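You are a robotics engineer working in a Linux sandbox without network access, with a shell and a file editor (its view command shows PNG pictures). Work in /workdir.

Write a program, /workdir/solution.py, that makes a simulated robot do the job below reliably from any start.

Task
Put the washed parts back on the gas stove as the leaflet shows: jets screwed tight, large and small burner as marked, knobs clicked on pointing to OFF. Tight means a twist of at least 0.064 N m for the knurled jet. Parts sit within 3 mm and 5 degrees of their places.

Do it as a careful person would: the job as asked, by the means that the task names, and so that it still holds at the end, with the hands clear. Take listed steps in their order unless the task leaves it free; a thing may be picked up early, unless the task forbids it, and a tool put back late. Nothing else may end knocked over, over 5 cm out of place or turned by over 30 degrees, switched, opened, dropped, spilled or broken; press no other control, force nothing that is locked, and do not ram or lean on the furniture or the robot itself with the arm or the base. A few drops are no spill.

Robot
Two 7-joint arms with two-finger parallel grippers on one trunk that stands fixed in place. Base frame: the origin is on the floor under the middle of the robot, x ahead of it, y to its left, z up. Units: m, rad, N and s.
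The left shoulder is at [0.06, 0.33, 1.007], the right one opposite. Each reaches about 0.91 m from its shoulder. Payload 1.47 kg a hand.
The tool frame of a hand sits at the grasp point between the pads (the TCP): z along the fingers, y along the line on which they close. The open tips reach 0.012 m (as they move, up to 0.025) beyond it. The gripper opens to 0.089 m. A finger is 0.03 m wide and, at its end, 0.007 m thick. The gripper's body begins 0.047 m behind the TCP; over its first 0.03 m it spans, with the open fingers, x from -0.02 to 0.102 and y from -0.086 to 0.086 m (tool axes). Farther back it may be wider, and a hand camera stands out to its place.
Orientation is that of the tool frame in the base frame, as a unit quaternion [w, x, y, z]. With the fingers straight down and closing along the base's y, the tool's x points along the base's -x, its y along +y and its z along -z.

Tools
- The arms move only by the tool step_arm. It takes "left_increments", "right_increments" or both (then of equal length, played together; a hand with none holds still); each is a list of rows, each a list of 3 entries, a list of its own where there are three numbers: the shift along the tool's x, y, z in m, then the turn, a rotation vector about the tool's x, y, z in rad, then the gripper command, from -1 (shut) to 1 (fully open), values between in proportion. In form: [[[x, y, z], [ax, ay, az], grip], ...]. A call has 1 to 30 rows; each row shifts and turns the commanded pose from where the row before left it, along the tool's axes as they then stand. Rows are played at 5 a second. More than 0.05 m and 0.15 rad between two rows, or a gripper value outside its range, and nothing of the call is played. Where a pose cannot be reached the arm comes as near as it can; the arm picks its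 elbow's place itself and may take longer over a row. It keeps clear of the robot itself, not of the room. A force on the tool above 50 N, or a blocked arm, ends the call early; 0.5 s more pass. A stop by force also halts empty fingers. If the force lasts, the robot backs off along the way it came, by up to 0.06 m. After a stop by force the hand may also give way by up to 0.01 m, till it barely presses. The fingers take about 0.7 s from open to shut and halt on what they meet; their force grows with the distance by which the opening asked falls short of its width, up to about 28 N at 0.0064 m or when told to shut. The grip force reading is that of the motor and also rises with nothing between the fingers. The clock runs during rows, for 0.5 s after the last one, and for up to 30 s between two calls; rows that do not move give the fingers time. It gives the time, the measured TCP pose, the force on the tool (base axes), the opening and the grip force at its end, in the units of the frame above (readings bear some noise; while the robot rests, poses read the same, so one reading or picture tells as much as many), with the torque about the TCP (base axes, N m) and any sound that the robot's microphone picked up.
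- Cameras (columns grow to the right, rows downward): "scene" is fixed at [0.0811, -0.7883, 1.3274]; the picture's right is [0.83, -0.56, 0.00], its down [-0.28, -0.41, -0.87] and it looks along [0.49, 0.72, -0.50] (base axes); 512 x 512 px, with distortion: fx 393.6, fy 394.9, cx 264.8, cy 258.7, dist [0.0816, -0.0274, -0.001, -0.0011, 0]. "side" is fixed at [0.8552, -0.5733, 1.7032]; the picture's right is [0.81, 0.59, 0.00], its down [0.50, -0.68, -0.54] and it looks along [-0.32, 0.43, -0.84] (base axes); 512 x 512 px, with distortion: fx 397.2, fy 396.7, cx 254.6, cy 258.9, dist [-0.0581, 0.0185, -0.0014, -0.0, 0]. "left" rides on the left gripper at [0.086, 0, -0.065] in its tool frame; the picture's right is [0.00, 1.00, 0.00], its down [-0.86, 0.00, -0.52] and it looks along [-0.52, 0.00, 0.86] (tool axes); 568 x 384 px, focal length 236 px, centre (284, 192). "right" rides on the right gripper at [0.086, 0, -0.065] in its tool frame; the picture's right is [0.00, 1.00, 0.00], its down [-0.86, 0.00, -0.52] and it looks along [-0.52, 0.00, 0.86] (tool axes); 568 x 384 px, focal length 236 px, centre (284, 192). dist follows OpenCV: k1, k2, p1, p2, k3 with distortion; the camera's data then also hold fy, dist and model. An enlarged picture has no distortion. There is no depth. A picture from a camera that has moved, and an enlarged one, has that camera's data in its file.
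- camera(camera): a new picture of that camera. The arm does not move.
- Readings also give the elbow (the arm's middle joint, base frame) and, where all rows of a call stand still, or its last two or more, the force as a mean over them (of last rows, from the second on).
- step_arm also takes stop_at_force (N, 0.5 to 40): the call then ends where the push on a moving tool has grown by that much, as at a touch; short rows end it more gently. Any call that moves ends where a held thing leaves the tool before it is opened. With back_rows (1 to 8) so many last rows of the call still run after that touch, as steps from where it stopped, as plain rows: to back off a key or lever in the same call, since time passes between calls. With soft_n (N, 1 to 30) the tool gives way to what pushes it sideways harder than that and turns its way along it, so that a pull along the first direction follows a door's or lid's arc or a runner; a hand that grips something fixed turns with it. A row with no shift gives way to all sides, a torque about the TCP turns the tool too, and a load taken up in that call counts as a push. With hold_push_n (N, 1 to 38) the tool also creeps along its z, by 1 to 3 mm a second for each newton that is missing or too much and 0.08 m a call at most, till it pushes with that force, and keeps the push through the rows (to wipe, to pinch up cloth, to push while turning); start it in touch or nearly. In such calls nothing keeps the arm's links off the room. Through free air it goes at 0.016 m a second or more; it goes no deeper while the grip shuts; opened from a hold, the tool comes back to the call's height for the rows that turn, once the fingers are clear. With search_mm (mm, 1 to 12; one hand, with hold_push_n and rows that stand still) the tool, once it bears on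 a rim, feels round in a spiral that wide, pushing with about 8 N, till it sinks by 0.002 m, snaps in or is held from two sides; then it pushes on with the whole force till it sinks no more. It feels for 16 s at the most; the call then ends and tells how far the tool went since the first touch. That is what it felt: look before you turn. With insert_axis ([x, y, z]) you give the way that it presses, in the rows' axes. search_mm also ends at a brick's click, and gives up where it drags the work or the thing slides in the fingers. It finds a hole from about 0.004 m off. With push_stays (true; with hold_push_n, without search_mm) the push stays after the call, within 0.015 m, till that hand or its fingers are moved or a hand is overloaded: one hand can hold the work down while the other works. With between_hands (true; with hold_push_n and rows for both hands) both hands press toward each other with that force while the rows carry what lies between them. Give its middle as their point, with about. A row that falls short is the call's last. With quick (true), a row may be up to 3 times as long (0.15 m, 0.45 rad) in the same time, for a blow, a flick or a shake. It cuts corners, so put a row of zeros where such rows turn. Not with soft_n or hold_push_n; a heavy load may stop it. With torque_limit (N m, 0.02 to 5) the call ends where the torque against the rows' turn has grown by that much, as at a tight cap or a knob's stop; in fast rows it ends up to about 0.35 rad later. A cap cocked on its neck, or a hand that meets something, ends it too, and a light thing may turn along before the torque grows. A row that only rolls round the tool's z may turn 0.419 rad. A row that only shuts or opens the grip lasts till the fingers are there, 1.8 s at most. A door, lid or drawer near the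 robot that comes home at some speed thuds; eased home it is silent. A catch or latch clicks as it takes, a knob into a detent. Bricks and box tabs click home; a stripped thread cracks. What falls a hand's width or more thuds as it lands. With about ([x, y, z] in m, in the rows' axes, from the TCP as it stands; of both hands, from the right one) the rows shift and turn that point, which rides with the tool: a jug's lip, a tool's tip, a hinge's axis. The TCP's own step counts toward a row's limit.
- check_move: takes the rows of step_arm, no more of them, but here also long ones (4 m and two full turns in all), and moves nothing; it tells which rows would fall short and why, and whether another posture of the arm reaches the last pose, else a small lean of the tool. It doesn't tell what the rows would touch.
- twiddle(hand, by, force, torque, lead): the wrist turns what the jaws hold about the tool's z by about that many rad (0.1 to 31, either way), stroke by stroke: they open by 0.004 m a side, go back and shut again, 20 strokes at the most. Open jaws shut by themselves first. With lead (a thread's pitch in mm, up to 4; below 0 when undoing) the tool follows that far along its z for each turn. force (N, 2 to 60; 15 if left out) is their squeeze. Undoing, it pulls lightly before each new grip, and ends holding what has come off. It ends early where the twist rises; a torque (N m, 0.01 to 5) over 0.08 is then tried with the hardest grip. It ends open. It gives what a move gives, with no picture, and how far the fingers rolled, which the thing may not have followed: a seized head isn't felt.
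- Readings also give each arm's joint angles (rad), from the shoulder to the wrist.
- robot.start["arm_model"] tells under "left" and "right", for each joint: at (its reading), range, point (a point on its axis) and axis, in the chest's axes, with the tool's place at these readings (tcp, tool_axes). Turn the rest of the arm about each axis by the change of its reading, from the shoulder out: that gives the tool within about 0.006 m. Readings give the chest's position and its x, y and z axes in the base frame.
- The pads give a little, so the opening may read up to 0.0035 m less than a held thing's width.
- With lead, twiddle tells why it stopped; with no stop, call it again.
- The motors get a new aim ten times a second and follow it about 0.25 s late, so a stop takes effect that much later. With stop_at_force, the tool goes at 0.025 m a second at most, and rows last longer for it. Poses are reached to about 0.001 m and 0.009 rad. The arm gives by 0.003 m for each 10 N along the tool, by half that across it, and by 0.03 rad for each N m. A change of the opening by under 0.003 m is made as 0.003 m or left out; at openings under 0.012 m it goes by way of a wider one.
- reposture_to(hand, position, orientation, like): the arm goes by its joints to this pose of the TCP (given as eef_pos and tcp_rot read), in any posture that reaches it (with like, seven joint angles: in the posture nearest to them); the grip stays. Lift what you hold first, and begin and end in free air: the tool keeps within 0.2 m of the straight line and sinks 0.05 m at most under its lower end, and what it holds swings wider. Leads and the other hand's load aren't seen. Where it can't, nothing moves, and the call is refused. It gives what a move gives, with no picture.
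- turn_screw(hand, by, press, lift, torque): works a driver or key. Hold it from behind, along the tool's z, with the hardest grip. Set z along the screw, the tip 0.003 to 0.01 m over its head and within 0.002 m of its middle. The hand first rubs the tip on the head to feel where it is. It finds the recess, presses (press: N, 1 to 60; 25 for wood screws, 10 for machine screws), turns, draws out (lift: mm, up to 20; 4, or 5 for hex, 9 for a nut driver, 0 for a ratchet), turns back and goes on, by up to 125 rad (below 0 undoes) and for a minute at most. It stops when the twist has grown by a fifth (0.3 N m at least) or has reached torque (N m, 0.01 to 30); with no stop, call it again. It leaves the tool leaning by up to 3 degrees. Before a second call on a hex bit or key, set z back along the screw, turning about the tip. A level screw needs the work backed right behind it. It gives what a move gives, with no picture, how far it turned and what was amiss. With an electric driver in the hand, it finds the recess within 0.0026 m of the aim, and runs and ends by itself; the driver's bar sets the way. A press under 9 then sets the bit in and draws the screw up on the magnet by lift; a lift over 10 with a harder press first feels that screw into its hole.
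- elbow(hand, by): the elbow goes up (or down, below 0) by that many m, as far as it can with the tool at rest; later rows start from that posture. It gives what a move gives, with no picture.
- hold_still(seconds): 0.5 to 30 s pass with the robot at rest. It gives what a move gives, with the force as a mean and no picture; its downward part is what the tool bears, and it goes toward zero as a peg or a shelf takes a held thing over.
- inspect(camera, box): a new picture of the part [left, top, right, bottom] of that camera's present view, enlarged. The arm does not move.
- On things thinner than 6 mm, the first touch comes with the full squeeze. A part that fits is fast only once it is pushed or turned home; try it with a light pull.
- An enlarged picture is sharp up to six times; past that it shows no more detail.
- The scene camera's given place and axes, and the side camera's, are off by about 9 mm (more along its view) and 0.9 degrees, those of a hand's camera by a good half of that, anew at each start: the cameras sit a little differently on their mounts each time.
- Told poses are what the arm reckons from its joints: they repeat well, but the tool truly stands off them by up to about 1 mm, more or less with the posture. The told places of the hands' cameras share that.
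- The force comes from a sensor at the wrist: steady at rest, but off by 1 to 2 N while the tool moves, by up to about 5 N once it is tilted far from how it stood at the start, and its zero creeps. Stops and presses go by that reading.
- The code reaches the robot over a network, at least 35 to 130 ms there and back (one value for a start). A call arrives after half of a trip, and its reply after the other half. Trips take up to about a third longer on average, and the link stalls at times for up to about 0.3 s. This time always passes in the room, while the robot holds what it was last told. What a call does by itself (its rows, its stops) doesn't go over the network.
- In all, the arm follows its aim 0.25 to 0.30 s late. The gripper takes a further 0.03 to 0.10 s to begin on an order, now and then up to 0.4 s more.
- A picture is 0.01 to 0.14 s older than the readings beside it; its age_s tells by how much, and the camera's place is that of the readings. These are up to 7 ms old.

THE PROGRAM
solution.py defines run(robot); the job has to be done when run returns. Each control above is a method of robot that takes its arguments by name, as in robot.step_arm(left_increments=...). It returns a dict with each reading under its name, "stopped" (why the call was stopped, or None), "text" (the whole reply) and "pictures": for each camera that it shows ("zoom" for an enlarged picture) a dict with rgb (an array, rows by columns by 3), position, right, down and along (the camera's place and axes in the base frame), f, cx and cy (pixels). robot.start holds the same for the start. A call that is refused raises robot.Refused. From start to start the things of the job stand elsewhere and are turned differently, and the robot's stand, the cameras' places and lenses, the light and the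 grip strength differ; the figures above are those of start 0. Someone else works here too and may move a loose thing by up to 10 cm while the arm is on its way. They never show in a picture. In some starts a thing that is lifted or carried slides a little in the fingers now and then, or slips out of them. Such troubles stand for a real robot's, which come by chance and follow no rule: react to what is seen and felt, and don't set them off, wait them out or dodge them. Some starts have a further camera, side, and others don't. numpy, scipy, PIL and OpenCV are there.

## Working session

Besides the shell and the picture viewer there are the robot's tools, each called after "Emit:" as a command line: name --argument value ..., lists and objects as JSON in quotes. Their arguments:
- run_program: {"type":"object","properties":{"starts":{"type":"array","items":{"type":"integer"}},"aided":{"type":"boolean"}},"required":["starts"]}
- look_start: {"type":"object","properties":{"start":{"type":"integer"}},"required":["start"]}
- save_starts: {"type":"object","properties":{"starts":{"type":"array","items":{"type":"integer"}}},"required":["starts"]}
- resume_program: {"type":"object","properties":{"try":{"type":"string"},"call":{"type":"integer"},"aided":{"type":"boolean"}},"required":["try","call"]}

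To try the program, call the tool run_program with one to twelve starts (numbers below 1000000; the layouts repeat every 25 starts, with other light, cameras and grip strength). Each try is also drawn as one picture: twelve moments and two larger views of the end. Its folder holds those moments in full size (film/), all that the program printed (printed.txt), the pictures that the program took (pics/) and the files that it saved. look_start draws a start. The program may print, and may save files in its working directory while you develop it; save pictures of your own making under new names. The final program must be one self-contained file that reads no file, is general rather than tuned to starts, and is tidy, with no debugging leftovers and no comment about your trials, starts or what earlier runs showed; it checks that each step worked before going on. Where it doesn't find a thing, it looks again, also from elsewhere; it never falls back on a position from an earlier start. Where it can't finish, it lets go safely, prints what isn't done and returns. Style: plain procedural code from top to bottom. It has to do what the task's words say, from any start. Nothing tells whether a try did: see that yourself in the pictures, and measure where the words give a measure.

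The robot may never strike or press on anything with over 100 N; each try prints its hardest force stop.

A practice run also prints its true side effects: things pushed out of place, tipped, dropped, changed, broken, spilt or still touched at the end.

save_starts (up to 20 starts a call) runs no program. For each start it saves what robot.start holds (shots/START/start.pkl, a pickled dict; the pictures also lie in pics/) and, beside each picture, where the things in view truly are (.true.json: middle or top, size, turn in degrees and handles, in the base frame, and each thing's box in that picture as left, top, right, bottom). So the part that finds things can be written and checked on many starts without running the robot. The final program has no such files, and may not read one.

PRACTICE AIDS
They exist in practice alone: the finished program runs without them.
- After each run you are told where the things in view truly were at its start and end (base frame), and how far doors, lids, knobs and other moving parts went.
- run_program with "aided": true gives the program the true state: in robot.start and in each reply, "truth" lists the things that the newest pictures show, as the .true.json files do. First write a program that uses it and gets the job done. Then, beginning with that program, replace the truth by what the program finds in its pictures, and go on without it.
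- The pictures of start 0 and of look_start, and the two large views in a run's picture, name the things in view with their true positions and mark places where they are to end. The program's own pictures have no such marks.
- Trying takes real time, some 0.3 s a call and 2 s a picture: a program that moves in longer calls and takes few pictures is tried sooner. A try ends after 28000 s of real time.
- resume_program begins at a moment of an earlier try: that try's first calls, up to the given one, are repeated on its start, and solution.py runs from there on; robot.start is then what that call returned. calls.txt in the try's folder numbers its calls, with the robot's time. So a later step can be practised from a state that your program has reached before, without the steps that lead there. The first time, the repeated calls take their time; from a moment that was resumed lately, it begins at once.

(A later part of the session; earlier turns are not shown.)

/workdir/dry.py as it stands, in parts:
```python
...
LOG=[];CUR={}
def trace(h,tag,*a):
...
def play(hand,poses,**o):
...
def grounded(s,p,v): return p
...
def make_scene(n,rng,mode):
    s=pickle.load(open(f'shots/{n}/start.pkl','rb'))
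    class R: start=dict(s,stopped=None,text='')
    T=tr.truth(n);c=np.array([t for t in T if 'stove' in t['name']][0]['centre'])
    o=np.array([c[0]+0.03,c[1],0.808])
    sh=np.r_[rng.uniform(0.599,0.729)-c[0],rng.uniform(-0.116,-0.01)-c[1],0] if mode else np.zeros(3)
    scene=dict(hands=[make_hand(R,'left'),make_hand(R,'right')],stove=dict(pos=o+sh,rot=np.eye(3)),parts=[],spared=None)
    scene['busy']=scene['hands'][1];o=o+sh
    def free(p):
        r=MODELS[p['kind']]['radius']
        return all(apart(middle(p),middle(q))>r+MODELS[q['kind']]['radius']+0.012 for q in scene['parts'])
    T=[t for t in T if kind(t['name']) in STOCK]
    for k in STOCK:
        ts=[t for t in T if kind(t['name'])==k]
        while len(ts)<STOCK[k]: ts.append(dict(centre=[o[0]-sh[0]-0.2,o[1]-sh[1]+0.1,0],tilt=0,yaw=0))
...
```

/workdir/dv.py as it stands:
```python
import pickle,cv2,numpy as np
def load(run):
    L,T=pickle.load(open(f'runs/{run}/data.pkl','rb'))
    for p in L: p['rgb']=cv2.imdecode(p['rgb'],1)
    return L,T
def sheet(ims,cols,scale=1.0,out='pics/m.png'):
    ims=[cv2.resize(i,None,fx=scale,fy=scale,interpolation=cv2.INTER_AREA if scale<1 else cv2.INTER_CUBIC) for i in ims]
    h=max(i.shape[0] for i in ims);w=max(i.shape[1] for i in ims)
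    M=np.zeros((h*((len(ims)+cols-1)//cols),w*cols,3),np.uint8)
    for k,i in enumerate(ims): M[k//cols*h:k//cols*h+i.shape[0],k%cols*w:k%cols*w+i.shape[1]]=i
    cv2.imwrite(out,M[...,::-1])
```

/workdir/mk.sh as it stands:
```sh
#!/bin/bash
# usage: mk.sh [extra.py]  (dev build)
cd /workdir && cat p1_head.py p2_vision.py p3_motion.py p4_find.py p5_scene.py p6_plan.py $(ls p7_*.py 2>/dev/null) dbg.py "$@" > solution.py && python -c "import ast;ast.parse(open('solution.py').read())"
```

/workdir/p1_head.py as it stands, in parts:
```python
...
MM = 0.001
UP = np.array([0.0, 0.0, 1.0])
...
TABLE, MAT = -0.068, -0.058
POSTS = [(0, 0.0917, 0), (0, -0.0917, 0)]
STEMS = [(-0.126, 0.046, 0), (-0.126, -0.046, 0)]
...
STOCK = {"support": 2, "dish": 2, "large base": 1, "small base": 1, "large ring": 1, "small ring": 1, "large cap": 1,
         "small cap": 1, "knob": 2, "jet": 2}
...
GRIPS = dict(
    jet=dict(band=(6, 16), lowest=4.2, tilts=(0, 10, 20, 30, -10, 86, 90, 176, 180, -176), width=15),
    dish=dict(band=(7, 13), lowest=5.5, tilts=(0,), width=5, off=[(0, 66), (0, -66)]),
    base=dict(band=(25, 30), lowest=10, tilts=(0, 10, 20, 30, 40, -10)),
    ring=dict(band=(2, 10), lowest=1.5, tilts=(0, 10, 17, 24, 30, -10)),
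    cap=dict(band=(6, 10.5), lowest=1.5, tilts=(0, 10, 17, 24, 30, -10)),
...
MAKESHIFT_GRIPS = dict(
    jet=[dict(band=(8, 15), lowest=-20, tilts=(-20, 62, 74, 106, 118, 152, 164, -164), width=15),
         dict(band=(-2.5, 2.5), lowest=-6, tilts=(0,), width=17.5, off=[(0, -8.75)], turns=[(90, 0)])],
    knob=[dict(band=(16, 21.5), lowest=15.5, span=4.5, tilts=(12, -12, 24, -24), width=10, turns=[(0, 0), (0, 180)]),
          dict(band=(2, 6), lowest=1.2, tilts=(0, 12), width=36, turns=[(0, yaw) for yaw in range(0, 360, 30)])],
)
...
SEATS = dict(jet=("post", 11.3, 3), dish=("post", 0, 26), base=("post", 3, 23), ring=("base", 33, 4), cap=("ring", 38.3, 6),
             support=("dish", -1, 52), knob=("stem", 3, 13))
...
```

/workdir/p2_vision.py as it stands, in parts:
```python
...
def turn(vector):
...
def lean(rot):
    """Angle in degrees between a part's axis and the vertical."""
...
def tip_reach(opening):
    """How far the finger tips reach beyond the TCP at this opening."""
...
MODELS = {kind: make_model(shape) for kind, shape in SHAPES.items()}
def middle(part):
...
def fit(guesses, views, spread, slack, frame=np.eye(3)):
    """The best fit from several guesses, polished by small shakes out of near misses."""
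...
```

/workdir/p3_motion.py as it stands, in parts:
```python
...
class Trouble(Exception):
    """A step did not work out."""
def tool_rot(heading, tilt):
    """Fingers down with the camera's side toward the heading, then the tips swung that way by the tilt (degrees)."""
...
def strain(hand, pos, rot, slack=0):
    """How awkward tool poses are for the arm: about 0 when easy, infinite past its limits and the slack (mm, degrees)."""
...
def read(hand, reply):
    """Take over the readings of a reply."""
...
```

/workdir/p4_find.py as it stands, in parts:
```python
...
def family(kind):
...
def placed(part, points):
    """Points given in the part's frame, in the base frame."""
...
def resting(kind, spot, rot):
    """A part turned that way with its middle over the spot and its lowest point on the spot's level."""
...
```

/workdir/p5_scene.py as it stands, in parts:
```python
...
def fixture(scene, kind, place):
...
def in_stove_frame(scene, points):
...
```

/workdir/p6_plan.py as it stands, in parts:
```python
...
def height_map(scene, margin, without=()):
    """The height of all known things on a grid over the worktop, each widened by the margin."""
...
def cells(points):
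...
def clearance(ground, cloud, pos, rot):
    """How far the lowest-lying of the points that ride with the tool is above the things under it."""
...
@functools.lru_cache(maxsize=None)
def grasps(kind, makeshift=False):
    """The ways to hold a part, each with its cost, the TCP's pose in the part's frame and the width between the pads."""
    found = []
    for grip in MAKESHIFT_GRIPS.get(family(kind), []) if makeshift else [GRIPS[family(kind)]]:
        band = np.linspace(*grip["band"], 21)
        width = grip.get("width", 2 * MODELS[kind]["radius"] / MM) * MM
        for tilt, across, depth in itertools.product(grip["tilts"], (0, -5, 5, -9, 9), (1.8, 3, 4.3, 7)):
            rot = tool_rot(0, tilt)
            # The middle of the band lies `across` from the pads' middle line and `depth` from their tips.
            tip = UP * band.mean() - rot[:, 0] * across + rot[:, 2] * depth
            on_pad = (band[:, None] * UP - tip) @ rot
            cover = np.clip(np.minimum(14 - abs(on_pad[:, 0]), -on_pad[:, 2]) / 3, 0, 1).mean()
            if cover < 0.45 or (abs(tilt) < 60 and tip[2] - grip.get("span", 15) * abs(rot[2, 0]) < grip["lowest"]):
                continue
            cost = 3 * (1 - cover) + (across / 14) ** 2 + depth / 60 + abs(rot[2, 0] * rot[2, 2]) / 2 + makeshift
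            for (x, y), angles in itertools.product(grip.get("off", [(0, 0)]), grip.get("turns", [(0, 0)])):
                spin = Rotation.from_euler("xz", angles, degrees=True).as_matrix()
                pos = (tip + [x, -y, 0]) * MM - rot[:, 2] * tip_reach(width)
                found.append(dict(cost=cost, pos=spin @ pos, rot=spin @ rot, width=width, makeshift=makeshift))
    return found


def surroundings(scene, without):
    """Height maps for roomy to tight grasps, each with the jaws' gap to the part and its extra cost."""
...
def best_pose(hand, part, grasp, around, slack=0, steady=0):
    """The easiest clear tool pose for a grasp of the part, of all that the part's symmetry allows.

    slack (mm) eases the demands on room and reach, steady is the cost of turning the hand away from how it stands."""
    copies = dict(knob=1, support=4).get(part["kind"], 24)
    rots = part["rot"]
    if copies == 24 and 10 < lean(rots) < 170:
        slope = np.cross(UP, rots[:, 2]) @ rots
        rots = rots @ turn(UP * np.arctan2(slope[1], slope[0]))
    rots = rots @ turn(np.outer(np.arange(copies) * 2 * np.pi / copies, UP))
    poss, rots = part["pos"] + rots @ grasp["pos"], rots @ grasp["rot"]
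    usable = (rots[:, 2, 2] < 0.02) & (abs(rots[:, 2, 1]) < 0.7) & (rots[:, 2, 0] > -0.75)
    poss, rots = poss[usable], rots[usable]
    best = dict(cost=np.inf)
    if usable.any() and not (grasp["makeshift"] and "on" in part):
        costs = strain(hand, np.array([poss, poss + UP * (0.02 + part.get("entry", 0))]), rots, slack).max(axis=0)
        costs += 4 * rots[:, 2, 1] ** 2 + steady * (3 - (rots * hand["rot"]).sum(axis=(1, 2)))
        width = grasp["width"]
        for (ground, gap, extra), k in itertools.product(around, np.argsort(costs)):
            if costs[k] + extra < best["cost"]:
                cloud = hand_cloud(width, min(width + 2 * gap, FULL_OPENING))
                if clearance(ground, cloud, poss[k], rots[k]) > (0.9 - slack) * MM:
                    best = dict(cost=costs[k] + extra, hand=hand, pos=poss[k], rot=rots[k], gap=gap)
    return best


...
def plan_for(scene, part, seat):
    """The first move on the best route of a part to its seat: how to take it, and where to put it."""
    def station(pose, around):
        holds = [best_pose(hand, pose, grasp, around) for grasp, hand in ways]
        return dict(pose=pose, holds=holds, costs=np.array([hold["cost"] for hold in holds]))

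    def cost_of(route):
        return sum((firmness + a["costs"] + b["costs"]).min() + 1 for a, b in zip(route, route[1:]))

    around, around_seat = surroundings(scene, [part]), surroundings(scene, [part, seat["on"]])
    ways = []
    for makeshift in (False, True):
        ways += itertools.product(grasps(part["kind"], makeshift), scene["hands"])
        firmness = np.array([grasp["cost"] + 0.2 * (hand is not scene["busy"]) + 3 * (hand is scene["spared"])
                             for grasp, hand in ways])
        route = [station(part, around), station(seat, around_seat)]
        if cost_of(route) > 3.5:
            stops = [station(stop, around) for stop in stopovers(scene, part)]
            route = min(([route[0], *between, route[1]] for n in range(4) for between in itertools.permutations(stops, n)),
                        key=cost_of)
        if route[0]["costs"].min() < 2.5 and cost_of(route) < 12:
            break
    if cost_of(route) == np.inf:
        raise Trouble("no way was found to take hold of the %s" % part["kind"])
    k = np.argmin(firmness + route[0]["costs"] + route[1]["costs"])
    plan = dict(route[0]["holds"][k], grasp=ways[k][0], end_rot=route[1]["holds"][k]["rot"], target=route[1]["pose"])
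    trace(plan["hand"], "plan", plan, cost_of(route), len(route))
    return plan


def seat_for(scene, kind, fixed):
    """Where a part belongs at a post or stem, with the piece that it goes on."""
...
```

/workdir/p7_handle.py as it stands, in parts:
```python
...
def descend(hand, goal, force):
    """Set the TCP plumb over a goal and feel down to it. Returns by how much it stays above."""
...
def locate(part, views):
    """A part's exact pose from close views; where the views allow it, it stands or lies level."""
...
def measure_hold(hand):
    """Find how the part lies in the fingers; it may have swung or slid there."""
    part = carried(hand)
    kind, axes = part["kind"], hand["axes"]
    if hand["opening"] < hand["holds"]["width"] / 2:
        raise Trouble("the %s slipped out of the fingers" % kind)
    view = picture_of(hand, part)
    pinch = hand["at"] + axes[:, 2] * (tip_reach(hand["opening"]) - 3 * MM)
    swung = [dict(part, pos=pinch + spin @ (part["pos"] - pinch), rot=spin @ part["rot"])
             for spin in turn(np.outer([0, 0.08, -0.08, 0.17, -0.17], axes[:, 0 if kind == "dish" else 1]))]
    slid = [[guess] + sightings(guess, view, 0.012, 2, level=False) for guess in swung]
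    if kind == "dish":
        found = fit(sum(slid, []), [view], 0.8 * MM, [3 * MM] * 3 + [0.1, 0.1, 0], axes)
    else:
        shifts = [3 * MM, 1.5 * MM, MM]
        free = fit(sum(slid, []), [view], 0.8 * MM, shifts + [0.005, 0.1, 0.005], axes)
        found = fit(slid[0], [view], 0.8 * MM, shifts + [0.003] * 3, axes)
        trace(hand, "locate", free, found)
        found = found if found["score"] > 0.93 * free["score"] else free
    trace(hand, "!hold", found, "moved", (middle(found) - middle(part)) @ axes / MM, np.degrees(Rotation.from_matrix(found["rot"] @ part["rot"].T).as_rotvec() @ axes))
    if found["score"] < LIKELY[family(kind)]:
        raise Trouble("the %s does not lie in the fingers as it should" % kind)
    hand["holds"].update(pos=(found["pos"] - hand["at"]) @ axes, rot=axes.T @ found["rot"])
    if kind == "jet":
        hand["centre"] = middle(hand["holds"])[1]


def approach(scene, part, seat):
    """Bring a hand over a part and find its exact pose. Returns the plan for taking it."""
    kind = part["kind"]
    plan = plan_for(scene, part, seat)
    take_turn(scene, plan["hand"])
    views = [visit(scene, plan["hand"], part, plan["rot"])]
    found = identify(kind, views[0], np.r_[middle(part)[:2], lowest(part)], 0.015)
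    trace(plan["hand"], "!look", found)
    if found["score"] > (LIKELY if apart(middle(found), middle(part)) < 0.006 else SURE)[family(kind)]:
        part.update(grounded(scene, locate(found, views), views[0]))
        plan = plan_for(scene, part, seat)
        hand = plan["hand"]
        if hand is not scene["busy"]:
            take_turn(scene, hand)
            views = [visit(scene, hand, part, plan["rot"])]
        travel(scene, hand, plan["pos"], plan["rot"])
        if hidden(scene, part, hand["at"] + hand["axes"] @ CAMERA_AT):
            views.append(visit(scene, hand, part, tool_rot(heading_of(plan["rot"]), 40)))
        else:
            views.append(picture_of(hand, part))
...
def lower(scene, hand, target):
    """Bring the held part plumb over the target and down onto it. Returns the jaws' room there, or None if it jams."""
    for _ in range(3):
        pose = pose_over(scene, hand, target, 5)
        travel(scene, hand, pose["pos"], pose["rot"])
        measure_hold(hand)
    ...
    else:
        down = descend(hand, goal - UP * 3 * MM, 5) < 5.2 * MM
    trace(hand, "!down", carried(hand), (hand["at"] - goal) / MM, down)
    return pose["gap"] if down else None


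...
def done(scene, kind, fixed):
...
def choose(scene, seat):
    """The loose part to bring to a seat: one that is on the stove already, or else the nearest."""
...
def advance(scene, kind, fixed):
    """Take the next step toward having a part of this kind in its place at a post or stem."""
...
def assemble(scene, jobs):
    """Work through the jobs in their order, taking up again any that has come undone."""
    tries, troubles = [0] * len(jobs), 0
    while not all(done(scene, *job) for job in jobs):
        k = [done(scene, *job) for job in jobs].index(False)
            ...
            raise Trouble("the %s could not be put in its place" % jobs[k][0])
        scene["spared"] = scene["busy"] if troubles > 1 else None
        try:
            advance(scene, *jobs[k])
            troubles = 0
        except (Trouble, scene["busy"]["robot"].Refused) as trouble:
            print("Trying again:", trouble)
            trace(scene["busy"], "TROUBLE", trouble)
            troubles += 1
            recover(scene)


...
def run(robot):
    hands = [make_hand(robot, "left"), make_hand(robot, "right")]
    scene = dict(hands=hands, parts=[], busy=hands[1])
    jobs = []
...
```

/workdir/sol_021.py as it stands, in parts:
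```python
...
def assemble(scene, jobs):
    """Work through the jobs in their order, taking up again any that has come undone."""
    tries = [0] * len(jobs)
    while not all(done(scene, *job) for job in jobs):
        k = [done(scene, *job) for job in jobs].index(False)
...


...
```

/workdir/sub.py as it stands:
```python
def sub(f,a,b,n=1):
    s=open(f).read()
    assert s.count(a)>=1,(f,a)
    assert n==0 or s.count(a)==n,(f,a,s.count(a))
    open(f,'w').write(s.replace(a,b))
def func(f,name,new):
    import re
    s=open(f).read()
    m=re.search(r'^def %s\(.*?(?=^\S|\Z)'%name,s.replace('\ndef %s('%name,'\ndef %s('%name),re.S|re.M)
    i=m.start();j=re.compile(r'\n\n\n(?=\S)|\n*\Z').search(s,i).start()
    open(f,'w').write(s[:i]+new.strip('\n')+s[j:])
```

View /workdir/pics/t9.png

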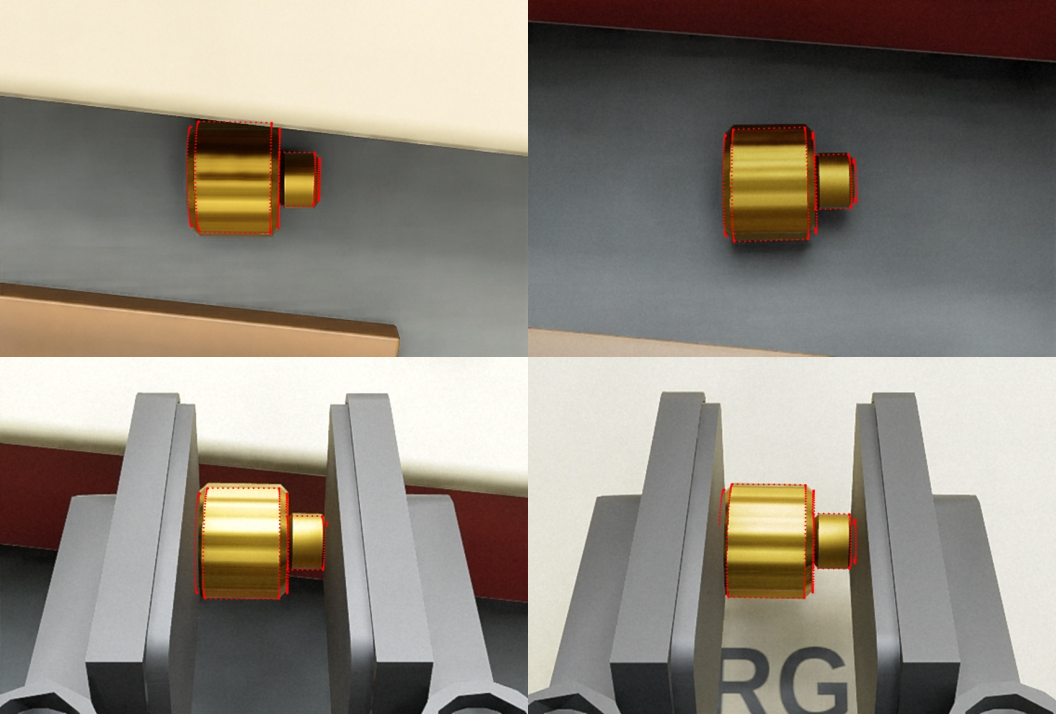

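```bash
cd /workdir && python - <<'E'
from sub import *
sub('p6_plan.py','''                if clearance(ground, cloud, poss[k], rots[k]) > (0.9 - slack) * MM:
                    best = dict(cost=costs[k] + extra, hand=hand, pos=poss[k], rot=rots[k], gap=gap)
''','''                lack = 0.9 - clearance(ground, cloud, poss[k], rots[k]) / MM
                cost = costs[k] + extra + 2 * max(lack, 0)
                if lack < slack and cost < best["cost"]:
                    best = dict(cost=cost, hand=hand, pos=poss[k], rot=rots[k], gap=gap)
''')
sub('p6_plan.py','''    def cost_of(route):
''','''    def doubt(grasp, hand):
        failed = [plan["grasp"]["rot"] for plan in scene["failed"] if plan["hand"] is hand]
        return 0.2 * (hand is not scene["busy"]) + 0.7 * len(failed) ** 2 + sum(np.allclose(grasp["rot"], rot) for rot in failed)

    def cost_of(route):
''')
sub('p6_plan.py','''        firmness = np.array([grasp["cost"] + 0.2 * (hand is not scene["busy"]) + 3 * (hand is scene["spared"])
                             for grasp, hand in ways])
''','''        firmness = np.array([grasp["cost"] + doubt(grasp, hand) for grasp, hand in ways])
''')
sub('p6_plan.py','''    trace(plan["hand"], "plan", plan, cost_of(route), len(route))
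''','''    trace(plan["hand"], "plan", plan, cost_of(route), len(route))
    scene["latest"] = [plan]
''')
sub('p7_handle.py','''    tries, troubles = [0] * len(jobs), 0
''','''    tries = [0] * len(jobs)
''')
sub('p7_handle.py','''        scene["spared"] = scene["busy"] if troubles > 1 else None
        try:
            advance(scene, *jobs[k])
            troubles = 0
''','''        scene["latest"] = []
        try:
            advance(scene, *jobs[k])
            scene["failed"] = []
''')
sub('p7_handle.py','''            troubles += 1
''','''            scene["failed"] += scene["latest"]
''')
sub('p7_handle.py','''scene = dict(hands=hands, parts=[], busy=hands[1])''','''scene = dict(hands=hands, parts=[], busy=hands[1], failed=[])''')
sub('p7_handle.py','''        down = descend(hand, goal - UP * 3 * MM, 5) < 5.2 * MM
''','''        down = descend(hand, goal - UP * 3 * MM, 5) < (5.2 if "on" in target else 9) * MM
''')
sub('dry.py',"spared=None","failed=[]")
E
./mk.sh; grep -n "spared" p*.py; cat runs/029_start38/calls.txt | awk 'NR>1' | grep -n "" | sed -n 1,5p; grep -n -E "^ *[0-9]" runs/029_start38/log.txt | awk '$2>380 && $2<420' | cut -c1-100 | head
```

```text
1:2 6.7 s reposture_to
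2:3 13.1 s step_arm
3:4 13.1 s inspect
4:5 13.4 s inspect
5:6 13.6 s inspect
225:   383.7 r n9 at [ 0.569  -0.0738  0.8422] h-0 t0 err [-0.  -0.6 -0.1] F [-0.7 -0.1  1. ] T [ 0.
226:   386.4 r n11 at [ 0.5694 -0.0735  0.7884] h-0 t0 err [ 0.4 -0.3 -0.3] F [-0.7 -0.2  1.1] T [ 0
227:   387.8 r n4 at [ 0.5694 -0.0736  0.7883] h-0 t0 err [ 0.4 -0.4 -0.4] F [-0.8  0.   1.1] T [ 0.
228:   391.9 r n17 at [ 0.4911 -0.0737  0.8444] h-0 t40 err [-0.4 -0.6 -0.4] F [-0.8 -0.1  1. ] T [-
229:   394.9 r n12 at [ 0.4915 -0.0737  0.7884] h-0 t40 err [ 0.  -0.6  0.1] F [-0.6  0.1  1.2] T [-
230:   396.3 r n4 at [ 0.4914 -0.0736  0.7883] h-0 t40 err [-0.1 -0.5  0. ] F [-0.5 -0.1  1.2] T [-0
233:   397.9 r n4 at [ 0.4914 -0.0736  0.7883] h-0 t40 err [0. 0. 0.] F [-0.6  0.3  1.3] T [-0.06  0
234:   399.3 r n4 at [ 0.491  -0.0735  0.8034] h-0 t40 err [-0.4  0.1  0.1] F [-0.8  0.2  0.6] T [-0
235:   401.3 r n7 at [ 0.4911 -0.0734  0.8034] h-0 t40 err [-0.3  0.2  0.1] F [-0.8  0.   0.8] T [-0
236:   403.4 r n7 at [ 0.4911 -0.0734  0.8034] h-0 t40 err [-0.3  0.2  0.1] F [-0.9  0.2  0.4] T [-0
```

```bash
cd /workdir && python - <<'E'
import re,glob,numpy as np
R=[]
for f in sorted(glob.glob('runs/02[6-9]*/log.txt')):
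    L=[l for l in open(f) if l.startswith('#') and re.search('!near|!hover|!hold|TROUBLE',l)]
    for a,b,c in zip(L,L[1:],L[2:]):
        if '!near' in a and '!hover' in b and '!hold' in c:
            g=lambda l:re.search(r'!\w+ ([a-z ]+)\[\[(.*?)\] l([\d.]+) y\S+ s([\d.]+)',l)
            A,B=g(a),g(b);mv=re.search(r'moved \[(.*?)\]',c)[1]
            d=(np.array(A[2].split(),float)-np.array(B[2].split(),float))*1e3
            R.append((round(float(B[4])/float(A[4]),2),A[1],d.round(1).tolist(),np.array(mv.split(),float).round(1).tolist(),f[5:-8]))
R.sort()
print(len(R))
for r in R[:22]: print(r)
E
```

```text
287
(0.56, 'jet', [1.5, 1.7, -0.2], [0.5, -0.2, 0.1], '029_start38')
(0.57, 'jet', [1.1, 1.8, 0.6], [2.3, -0.4, 0.1], '029_start38')
(0.57, 'jet', [1.2, 1.5, 0.3], [2.5, -0.3, -0.2], '029_start38')
(0.63, 'jet', [1.4, 1.3, 0.0], [2.2, -0.3, 0.6], '029_start38')
(0.64, 'knob', [0.0, -0.1, 0.0], [0.5, 0.7, 0.2], '028_start31')
(0.66, 'jet', [1.2, 0.2, 1.0], [-0.0, -1.1, -0.3], '028_start31')
(0.66, 'knob', [0.0, -0.2, -0.4], [-1.1, 0.4, 0.9], '029_start36')
(0.66, 'knob', [0.1, 0.6, -1.2], [-1.0, -0.8, 1.1], '029_start49')
(0.67, 'jet', [1.6, 0.4, 1.7], [0.1, -0.6, 0.0], '029_start49')
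(0.7, 'small base', [0.2, -0.1, -0.5], [0.4, 0.3, 0.5], '028_start32')
(0.7, 'small ring', [-0.2, 0.1, -0.5], [-0.3, -0.4, 0.4], '028_start31')
(0.7, 'small ring', [0.2, -0.1, -0.3], [-0.9, 0.9, 0.1], '028_start30')
(0.71, 'small ring', [0.5, 0.8, -2.0], [-0.6, -0.7, 2.3], '026_start21')
(0.72, 'large ring', [0.1, -0.4, 0.1], [0.3, 0.5, -0.2], '029_start36')
(0.74, 'jet', [0.5, -0.1, 0.4], [-0.3, 0.2, 0.4], '026_start23')
(0.74, 'large base', [0.4, 0.8, -0.2], [0.2, 1.0, 0.3], '028_start30')
(0.74, 'large ring', [0.0, 0.2, -0.7], [-0.0, -0.5, -0.0], '028_start32')
(0.75, 'jet', [0.2, 0.4, -0.9], [1.0, -0.3, 1.6], '028_start34')
(0.75, 'large ring', [-0.1, -0.8, -1.0], [-0.0, 0.4, 0.9], '026_start23')
(0.75, 'large ring', [-0.1, -0.1, -0.4], [0.2, 0.1, 0.5], '026_start22')
(0.75, 'large ring', [-0.1, 0.0, -0.1], [-0.2, -0.0, 0.3], '026_start21')
(0.75, 'large ring', [-0.1, 0.2, -0.3], [0.5, -0.6, 0.2], '028_start34')
```

```bash
cd /workdir && python - <<'E'
from sub import *
sub('p7_handle.py','''            part.update(grounded(scene, locate(found, views), views[0]))
            trace(hand, "!hover", part)
''','''            if locate(found, views)["score"] < 0.65 * found["score"]:
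                views = views[-1:]
            part.update(grounded(scene, locate(found, views), views[0]))
            trace(hand, "!hover", part)
''')
E
./mk.sh
cat > dry2.py <<'E'
# planning for one part displaced by 5..10 cm
import dry,sys
from dry import *
def trial(seed,only):
    rng=np.random.default_rng(seed)
    scene=make_scene(seed%25,rng,0);dry.SC=scene;LOG.clear()
    for h in scene['hands']:
        h.update(pos=np.array([0.42,0.45*h['side'],1.06]),rot=tool_rot(0,0));CUR['kind']='jet';play(h,[(h['pos'],h['rot'])])
    jobs=[(name if name in STOCK else size+' '+name,fixture(scene,*(('stem',stem) if name=='knob' else ('post',post)))) for name,(size,post,stem) in itertools.product(SEATS,zip(('large','small'),POSTS,STEMS))]
    pick=rng.choice([i for i,j in enumerate(jobs) if not only or family(j[0]) in only])
    for k,fx in jobs[:pick]:
        seat=seat_for(scene,k,fx);q=choose(scene,seat);q.update(pos=seat['pos'],rot=seat['rot'],seated=True,tight=True)
    k,fx=jobs[pick];seat=seat_for(scene,k,fx);p=choose(scene,seat);r=MODELS[k]['radius'];o=scene['stove']['pos']
    g=height_map(scene,0.003,[p])
    for t in range(300):
        a=rng.uniform(0,6.283);xy=(middle(p)-o)[:2]+rng.uniform(0.05,0.1)*np.array([np.cos(a),np.sin(a)])
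        rot=turn(UP*rng.uniform(0,6.283))
        if k=='jet' and rng.random()<0.6: rot=rot@turn([0,np.pi/2,0])
        ins=min(xy[0]+0.244,0.106-xy[0],0.485-abs(xy[1]));z=0.75
        if ins<-r: z=0.74
        elif ins<0:
            if k=='jet' or r>0.04: continue
            d=np.array([-1,0,0]) if ins==xy[0]+0.244 else np.array([1,0,0]) if ins==0.106-xy[0] else np.array([0,np.sign(xy[1]),0])
            rot=turn(np.cross(UP,d)*np.arcsin(min(0.010/(r-ins),0.56)))@rot;z=0.74
        if xy[0]+o[0]<0.37: continue
        q=resting(k,np.r_[xy+o[:2],z],rot)
        pts=in_stove_frame(scene,placed(q,MODELS[k]['cloud']));H=g['heights'][tuple(cells(pts).T)]
        if (H[H>MAT+1e-4].size==0): break
    else: return
    p.update(q);CUR.update(kind=k,n=0,cost=0)
    others=[x for x in scene['parts'] if x is not p and x['kind']==k and not x['seated']]
    desc='%s at %s lean %.0f axis %.0f yaw %.0f stove %s'%(k,in_stove_frame(scene,middle(p)),lean(p['rot']),np.degrees(np.arctan2(p['rot'][1,2],p['rot'][0,2])),np.degrees(np.arctan2(p['rot'][1,0],p['rot'][0,0])),o[:2])
    ch=dry.choose;dry.choose=lambda sc,seat:[x for x in sc['parts'] if x['kind']==k and not x['seated'] and not any(x is y for y in others)][0]
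    try:
        for i in range(6):
            if done(scene,k,fx): break
            advance(scene,k,fx)
        else: raise Trouble('loops')
        print(seed,'ok',k,CUR['n'],round(CUR['cost'],1),desc if CUR['cost']>12 else '',list(dict.fromkeys(LOG))[:1] or '',flush=True)
    except Trouble as e: print(seed,'FAIL',desc,e,flush=True)
    dry.choose=ch
for seed in range(int(sys.argv[1]),int(sys.argv[2])): trial(seed,sys.argv[3].split(',') if len(sys.argv)>3 else None)
E
export OMP_NUM_THREADS=1; (timeout 560 python dry2.py 0 400 > dry_a.txt 2>&1 &) ; timeout 560 python dry2.py 1000 1300 jet,knob > dry_b.txt 2>&1; sleep 5; for f in dry_a.txt dry_b.txt; do wc -l $f; grep -E "FAIL|stove|\[" $f | cut -c1-230; done
```

```text
251 dry_a.txt
21 FAIL large base at [ 0.17  -0.426 -0.051] lean 0 axis 0 yaw 40 stove [ 0.749 -0.11 ] no way was found to take hold of the large base
34 FAIL jet at [-0.178 -0.023 -0.051] lean 90 axis -36 yaw -36 stove [ 0.649 -0.01 ] no way was found to take hold of the jet
53 FAIL small base at [ 0.188  0.443 -0.051] lean 0 axis 0 yaw 105 stove [ 0.749 -0.11 ] no way was found to take hold of the small base
78 ok jet 3 5.5  ['jet r trial>put>lower>travel p[ 0.54  -0.028  0.866] h42 t58 s0.327 sw157 b19 tw156']
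86 FAIL jet at [-0.211  0.059 -0.051] lean 90 axis 47 yaw 47 stove [ 0.646 -0.047] no way was found to take hold of the jet
94 FAIL jet at [-0.267 -0.167 -0.061] lean 90 axis 149 yaw 149 stove [ 0.649 -0.11 ] no way was found to take hold of the jet
107 FAIL small ring at [ 0.158 -0.399 -0.063] lean 0 axis 0 yaw -4 stove [ 0.749 -0.06 ] no way was found to take hold of the small ring
170 FAIL large base at [ 0.125 -0.447 -0.048] lean 12 axis 0 yaw 20 stove [ 0.749 -0.11 ] no way was found to take hold of the large base
222 FAIL large ring at [ 0.126  0.482 -0.057] lean 12 axis 0 yaw -168 stove [ 0.704 -0.011] no way was found to take hold of the large ring
110 dry_b.txt
1014 FAIL jet at [-0.178  0.017 -0.051] lean 90 axis -127 yaw -127 stove [ 0.629 -0.063] no way was found to take hold of the jet
1016 FAIL jet at [-0.149  0.208 -0.051] lean 90 axis 26 yaw 26 stove [ 0.649 -0.06 ] no way was found to take hold of the jet
1019 FAIL jet at [-0.266 -0.174 -0.061] lean 90 axis 167 yaw 167 stove [ 0.649 -0.11 ] no way was found to take hold of the jet
1033 FAIL jet at [-0.252 -0.1   -0.061] lean 90 axis -162 yaw -162 stove [ 0.749 -0.06 ] no way was found to take hold of the jet
1064 FAIL jet at [-0.178 -0.005 -0.051] lean 90 axis -14 yaw -14 stove [ 0.629 -0.063] no way was found to take hold of the jet
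1085 ok jet 4 12.1 jet at [-0.155  0.215 -0.051] lean 90 axis 158 yaw 158 stove [ 0.746 -0.116] 
1092 FAIL jet at [-0.177 -0.064 -0.051] lean 90 axis -57 yaw -57 stove [ 0.699 -0.06 ] no way was found to take hold of the jet
```

```bash
cd /workdir && python - <<'E'
from off import *
h=dict(shoulder=np.array([0.06,-0.33,1.007]))
for tilt in (0,10,20,30,35,40,45,50,55,60):
    best=None
    for hd in range(0,91,15):
        rot=tool_rot(hd,tilt)
        r=np.arange(0.5,0.95,0.002)
        tip=np.c_[0.06+r,np.full(len(r),-0.33),np.full(len(r),0.765)]
        pos=tip-rot[:,2]*0.018
        ok=np.isfinite(strain(h,pos,np.tile(rot,(len(r),1,1))))
        if ok.any() and (best is None or r[ok].max()>best[0]): best=(round(r[ok].max(),3),hd)
    print(tilt,best)
E
grep -hE "seen|TROUBLE" runs/029_start3[56]/log.txt runs/029_start49/log.txt runs/026_start19/log.txt | grep -vE "s0\.[012]" | sed -E 's/\[ +/[/g; s/ +/ /g' | grep -E "knob|small ring|large ring|large base|TROUBLE" | cut -c1-80
```

```text
0 (np.float64(0.712), 90)
10 (np.float64(0.758), 0)
20 (np.float64(0.798), 0)
30 (np.float64(0.834), 0)
35 (np.float64(0.848), 0)
40 (np.float64(0.86), 0)
45 (np.float64(0.864), 15)
50 (np.float64(0.856), 30)
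55 (np.float64(0.862), 30)
60 (np.float64(0.874), 15)
# l seen large ring[[0.7146 0.3096 0.7479] l0.1 y-0 s0.53]
# l seen knob[[0.5462 -0.044 0.7478] l4.7 y-140 s0.47]
# r seen knob[[0.5346 -0.2601 0.7489] l1.2 y15 s0.64]
# r seen large base[[0.7892 -0.5466 0.7498] l0.5 y0 s0.74]
# r seen small ring[[0.67 -0.554 0.7498] l0.3 y-0 s0.61]
# r TROUBLE the knob is not where it was
# r seen knob[[0.5305 -0.3199 0.75 ] l0.9 y3 s0.62]
# l seen large ring[[0.5871 0.3845 0.7503] l0.2 y-0 s0.52]
# l seen knob[[0.412 0.039 0.7503] l1.1 y109 s0.68]
# l seen knob[[0.3998 -0.1444 0.7478] l30.2 y32 s0.51]
# r seen large base[[0.7371 -0.4782 0.7505] l0.6 y-0 s0.72]
# r seen small ring[[0.6039 -0.4996 0.7507] l0.3 y0 s0.62]
# r TROUBLE the small ring is not where it was
# r seen small ring[[0.6107 -0.44 0.7511] l0.4 y-0 s0.52]
# r seen knob[[0.3988 -0.143 0.7472] l28.8 y34 s0.50]
# r seen knob[[0.413 0.0404 0.7485] l0.9 y108 s0.50]
# l seen large ring[[0.611 0.4109 0.7503] l0.4 y-0 s0.58]
# l seen knob[[0.502 0.1415 0.7475] l31.0 y13 s0.54]
# l seen knob[[0.5447 -0.0924 0.749 ] l0.5 y42 s0.58]
# r seen large base[[0.7713 -0.4527 0.75 ] l0.4 y0 s0.68]
# r seen small ring[[0.6081 -0.4633 0.75 ] l0.2 y-0 s0.64]
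# l TROUBLE the large ring is not where it was
# l seen large ring[[0.6304 0.3278 0.7491] l0.2 y-0 s0.55]
# l seen knob[[0.5007 0.142 0.7461] l29.4 y13 s0.55]
# l seen knob[[0.5446 -0.0924 0.7491] l0.5 y42 s0.57]
# r seen small ring[[0.6081 -0.4634 0.7503] l0.2 y-0 s0.65]
# l seen large ring[[0.6204 0.3223 0.7504] l0.3 y0 s0.63]
# l seen knob[[0.4329 -0.1968 0.7512] l0.7 y6 s0.55]
# r seen knob[[0.4055 -0.2477 0.7517] l24.2 y16 s0.33]
# r seen large base[[0.6125 -0.5603 0.7495] l0.6 y-0 s0.78]
# r seen small ring[[0.3923 -0.5596 0.7451] l16.0 y0 s0.68]
# r TROUBLE the large base is not where it was
# r seen small ring[[0.392 -0.5593 0.7451] l15.7 y-0 s0.68]
# r seen large base[[0.6639 -0.5014 0.7493] l0.6 y0 s0.80]
# r seen knob[[0.4337 -0.1963 0.7488] l0.5 y7 s0.67]
# r seen knob[[0.4026 -0.248 0.7456] l31.0 y18 s0.60]
# l seen large ring[[0.621 0.3228 0.7501] l0.3 y-0 s0.65]
```

```bash
cd /workdir && python - <<'E'
from sub import *
sub('p1_head.py','''         dict(band=(-2.5, 2.5), lowest=-6, tilts=(0,), width=17.5, off=[(0, -8.75)], turns=[(90, 0)])],
''','''         dict(band=(6.25, 11.25), lowest=-20, tilts=(90,), width=17.5, turns=[(90, 0)]),
         dict(band=(7.5, 12.5), lowest=-20, tilts=(90,), width=18.5, depths=(4.3,), doubt=2,
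              turns=[(side * angle, 0) for side in (1, -1) for angle in (18, 36, 54, 72, 108, 126, 144, 162)])],
''')
func('p6_plan.py','grasps','''def grasps(kind, makeshift=False):
    """The ways to hold a part, each with its cost, the TCP's pose in the part's frame and the width between the pads."""
    found = []
    for grip in MAKESHIFT_GRIPS.get(family(kind), []) if makeshift else [GRIPS[family(kind)]]:
        band = np.linspace(*grip["band"], 21)[:, None] * UP
        centre = band.mean(axis=0)
        width = grip.get("width", 2 * MODELS[kind]["radius"] / MM) * MM
        for tilt, across, depth in itertools.product(grip["tilts"], (0, -5, 5, -9, 9), grip.get("depths", (1.8, 3, 4.3, 7))):
            rot = tool_rot(0, tilt)
            # The middle of the band lies `across` from the pads' middle line and `depth` from their tips.
            tip = centre - rot[:, 0] * across + rot[:, 2] * depth
            on_pad = (band - tip) @ rot
            cover = np.clip(np.minimum(14 - abs(on_pad[:, 0]), -on_pad[:, 2]) / 3, 0, 1).mean()
            if cover < 0.45 or (abs(tilt) < 60 and tip[2] - grip.get("span", 15) * abs(rot[2, 0]) < grip["lowest"]):
                continue
            cost = 3 * (1 - cover) + (across / 14) ** 2 + depth / 60 + abs(rot[2, 0] * rot[2, 2]) / 2
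            cost += grip.get("doubt", makeshift)
            for (x, y), angles in itertools.product(grip.get("off", [(0, 0)]), grip.get("turns", [(0, 0)])):
                spin = Rotation.from_euler("xz", angles, degrees=True).as_matrix()
                pos = centre * MM + spin @ ((tip - centre + [x, -y, 0]) * MM - rot[:, 2] * tip_reach(width))
                found.append(dict(cost=cost, pos=pos, rot=spin @ rot, width=width, makeshift=makeshift))
    return found
''')
sub('p7_handle.py','''        free = fit(sum(slid, []), [view], 0.8 * MM, shifts + [0.005, 0.1, 0.005], axes)
''','''        free = fit(sum(slid, []), [view], 0.8 * MM, shifts + [0.005, 0.1, 0.2 if makeshift else 0.005], axes)
''')
sub('p7_handle.py','''    kind, axes = part["kind"], hand["axes"]
    if hand["opening"] < hand''','''    kind, axes, makeshift = part["kind"], hand["axes"], hand["holds"]["taken"]["grasp"]["makeshift"]
    if hand["opening"] < hand''')
sub('p7_handle.py','''    if kind == "jet":
        hand["centre"]''','''    if kind == "jet" and not makeshift:
        hand["centre"]''')
E
grep -n -B2 "^def grasps" p6_plan.py; ./mk.sh
sed -i 's/^for seed in range(int(sys.argv\[1\]),int(sys.argv\[2\]))/for seed in (eval(sys.argv[1]) if sys.argv[2]=="l" else range(int(sys.argv[1]),int(sys.argv[2])))/' dry2.py
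export OMP_NUM_THREADS=1; (time python dry2.py 34,78,86,94 l) 2>&1 | cut -c1-200 & (time python dry2.py 1014,1016,1019,1033,1064,1085,1092 l jet,knob) 2>&1 | cut -c1-200; wait
```

```text
45-
46-@functools.lru_cache(maxsize=None)
47:def grasps(kind, makeshift=False):
34 FAIL jet at [-0.178 -0.023 -0.051] lean 90 axis -36 yaw -36 stove [ 0.649 -0.01 ] no way was found to take hold of the jet
78 ok jet 3 5.5  ['jet r trial>put>lower>travel p[ 0.54  -0.028  0.866] h42 t58 s0.327 sw157 b19 tw156']
86 FAIL jet at [-0.211  0.059 -0.051] lean 90 axis 47 yaw 47 stove [ 0.646 -0.047] no way was found to take hold of the jet
94 ok jet 4 11.3  

real	1m14.048s
user	1m12.510s
sys	0m0.135s
1014 FAIL jet at [-0.178  0.017 -0.051] lean 90 axis -127 yaw -127 stove [ 0.629 -0.063] no way was found to take hold of the jet
1016 ok jet 3 10.5  
1019 FAIL jet at [-0.266 -0.174 -0.061] lean 90 axis 167 yaw 167 stove [ 0.649 -0.11 ] no way was found to take hold of the jet
1033 FAIL jet at [-0.252 -0.1   -0.061] lean 90 axis -162 yaw -162 stove [ 0.749 -0.06 ] no way was found to take hold of the jet
1064 FAIL jet at [-0.178 -0.005 -0.051] lean 90 axis -14 yaw -14 stove [ 0.629 -0.063] no way was found to take hold of the jet
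1085 ok jet 4 8.3  
1092 FAIL jet at [-0.177 -0.064 -0.051] lean 90 axis -57 yaw -57 stove [ 0.699 -0.06 ] no way was found to take hold of the jet

real	2m26.065s
user	2m22.399s
sys	0m0.229s
```

```bash
cd /workdir && python - <<'E'
from sub import *
sub('p1_head.py','''width=17.5, turns=[(90, 0)]),
         dict(band=(7.5, 12.5), lowest=-20, tilts=(90,), width=18.5, depths=(4.3,), doubt=2,
              turns=[(side * angle, 0) for side in (1, -1) for angle in (18, 36, 54, 72, 108, 126, 144, 162)])],
''','''width=17.5, turns=[(90, 0)])],
''')
sub('p6_plan.py','grip.get("depths", (1.8, 3, 4.3, 7))','(1.8, 3, 4.3, 7)')
sub('p6_plan.py''','''abs(rot[2, 0] * rot[2, 2]) / 2
            cost += grip.get("doubt", makeshift)
''','''abs(rot[2, 0] * rot[2, 2]) / 2 + makeshift
''') if False else None
E
python - <<'E'
import os; os.chdir('/workdir')
from sub import *
s=open('p6_plan.py').read()
print('depths' in s, 'doubt", makeshift' in s, 'depths' in open('p1_head.py').read())
E
```

```text
False True False
```

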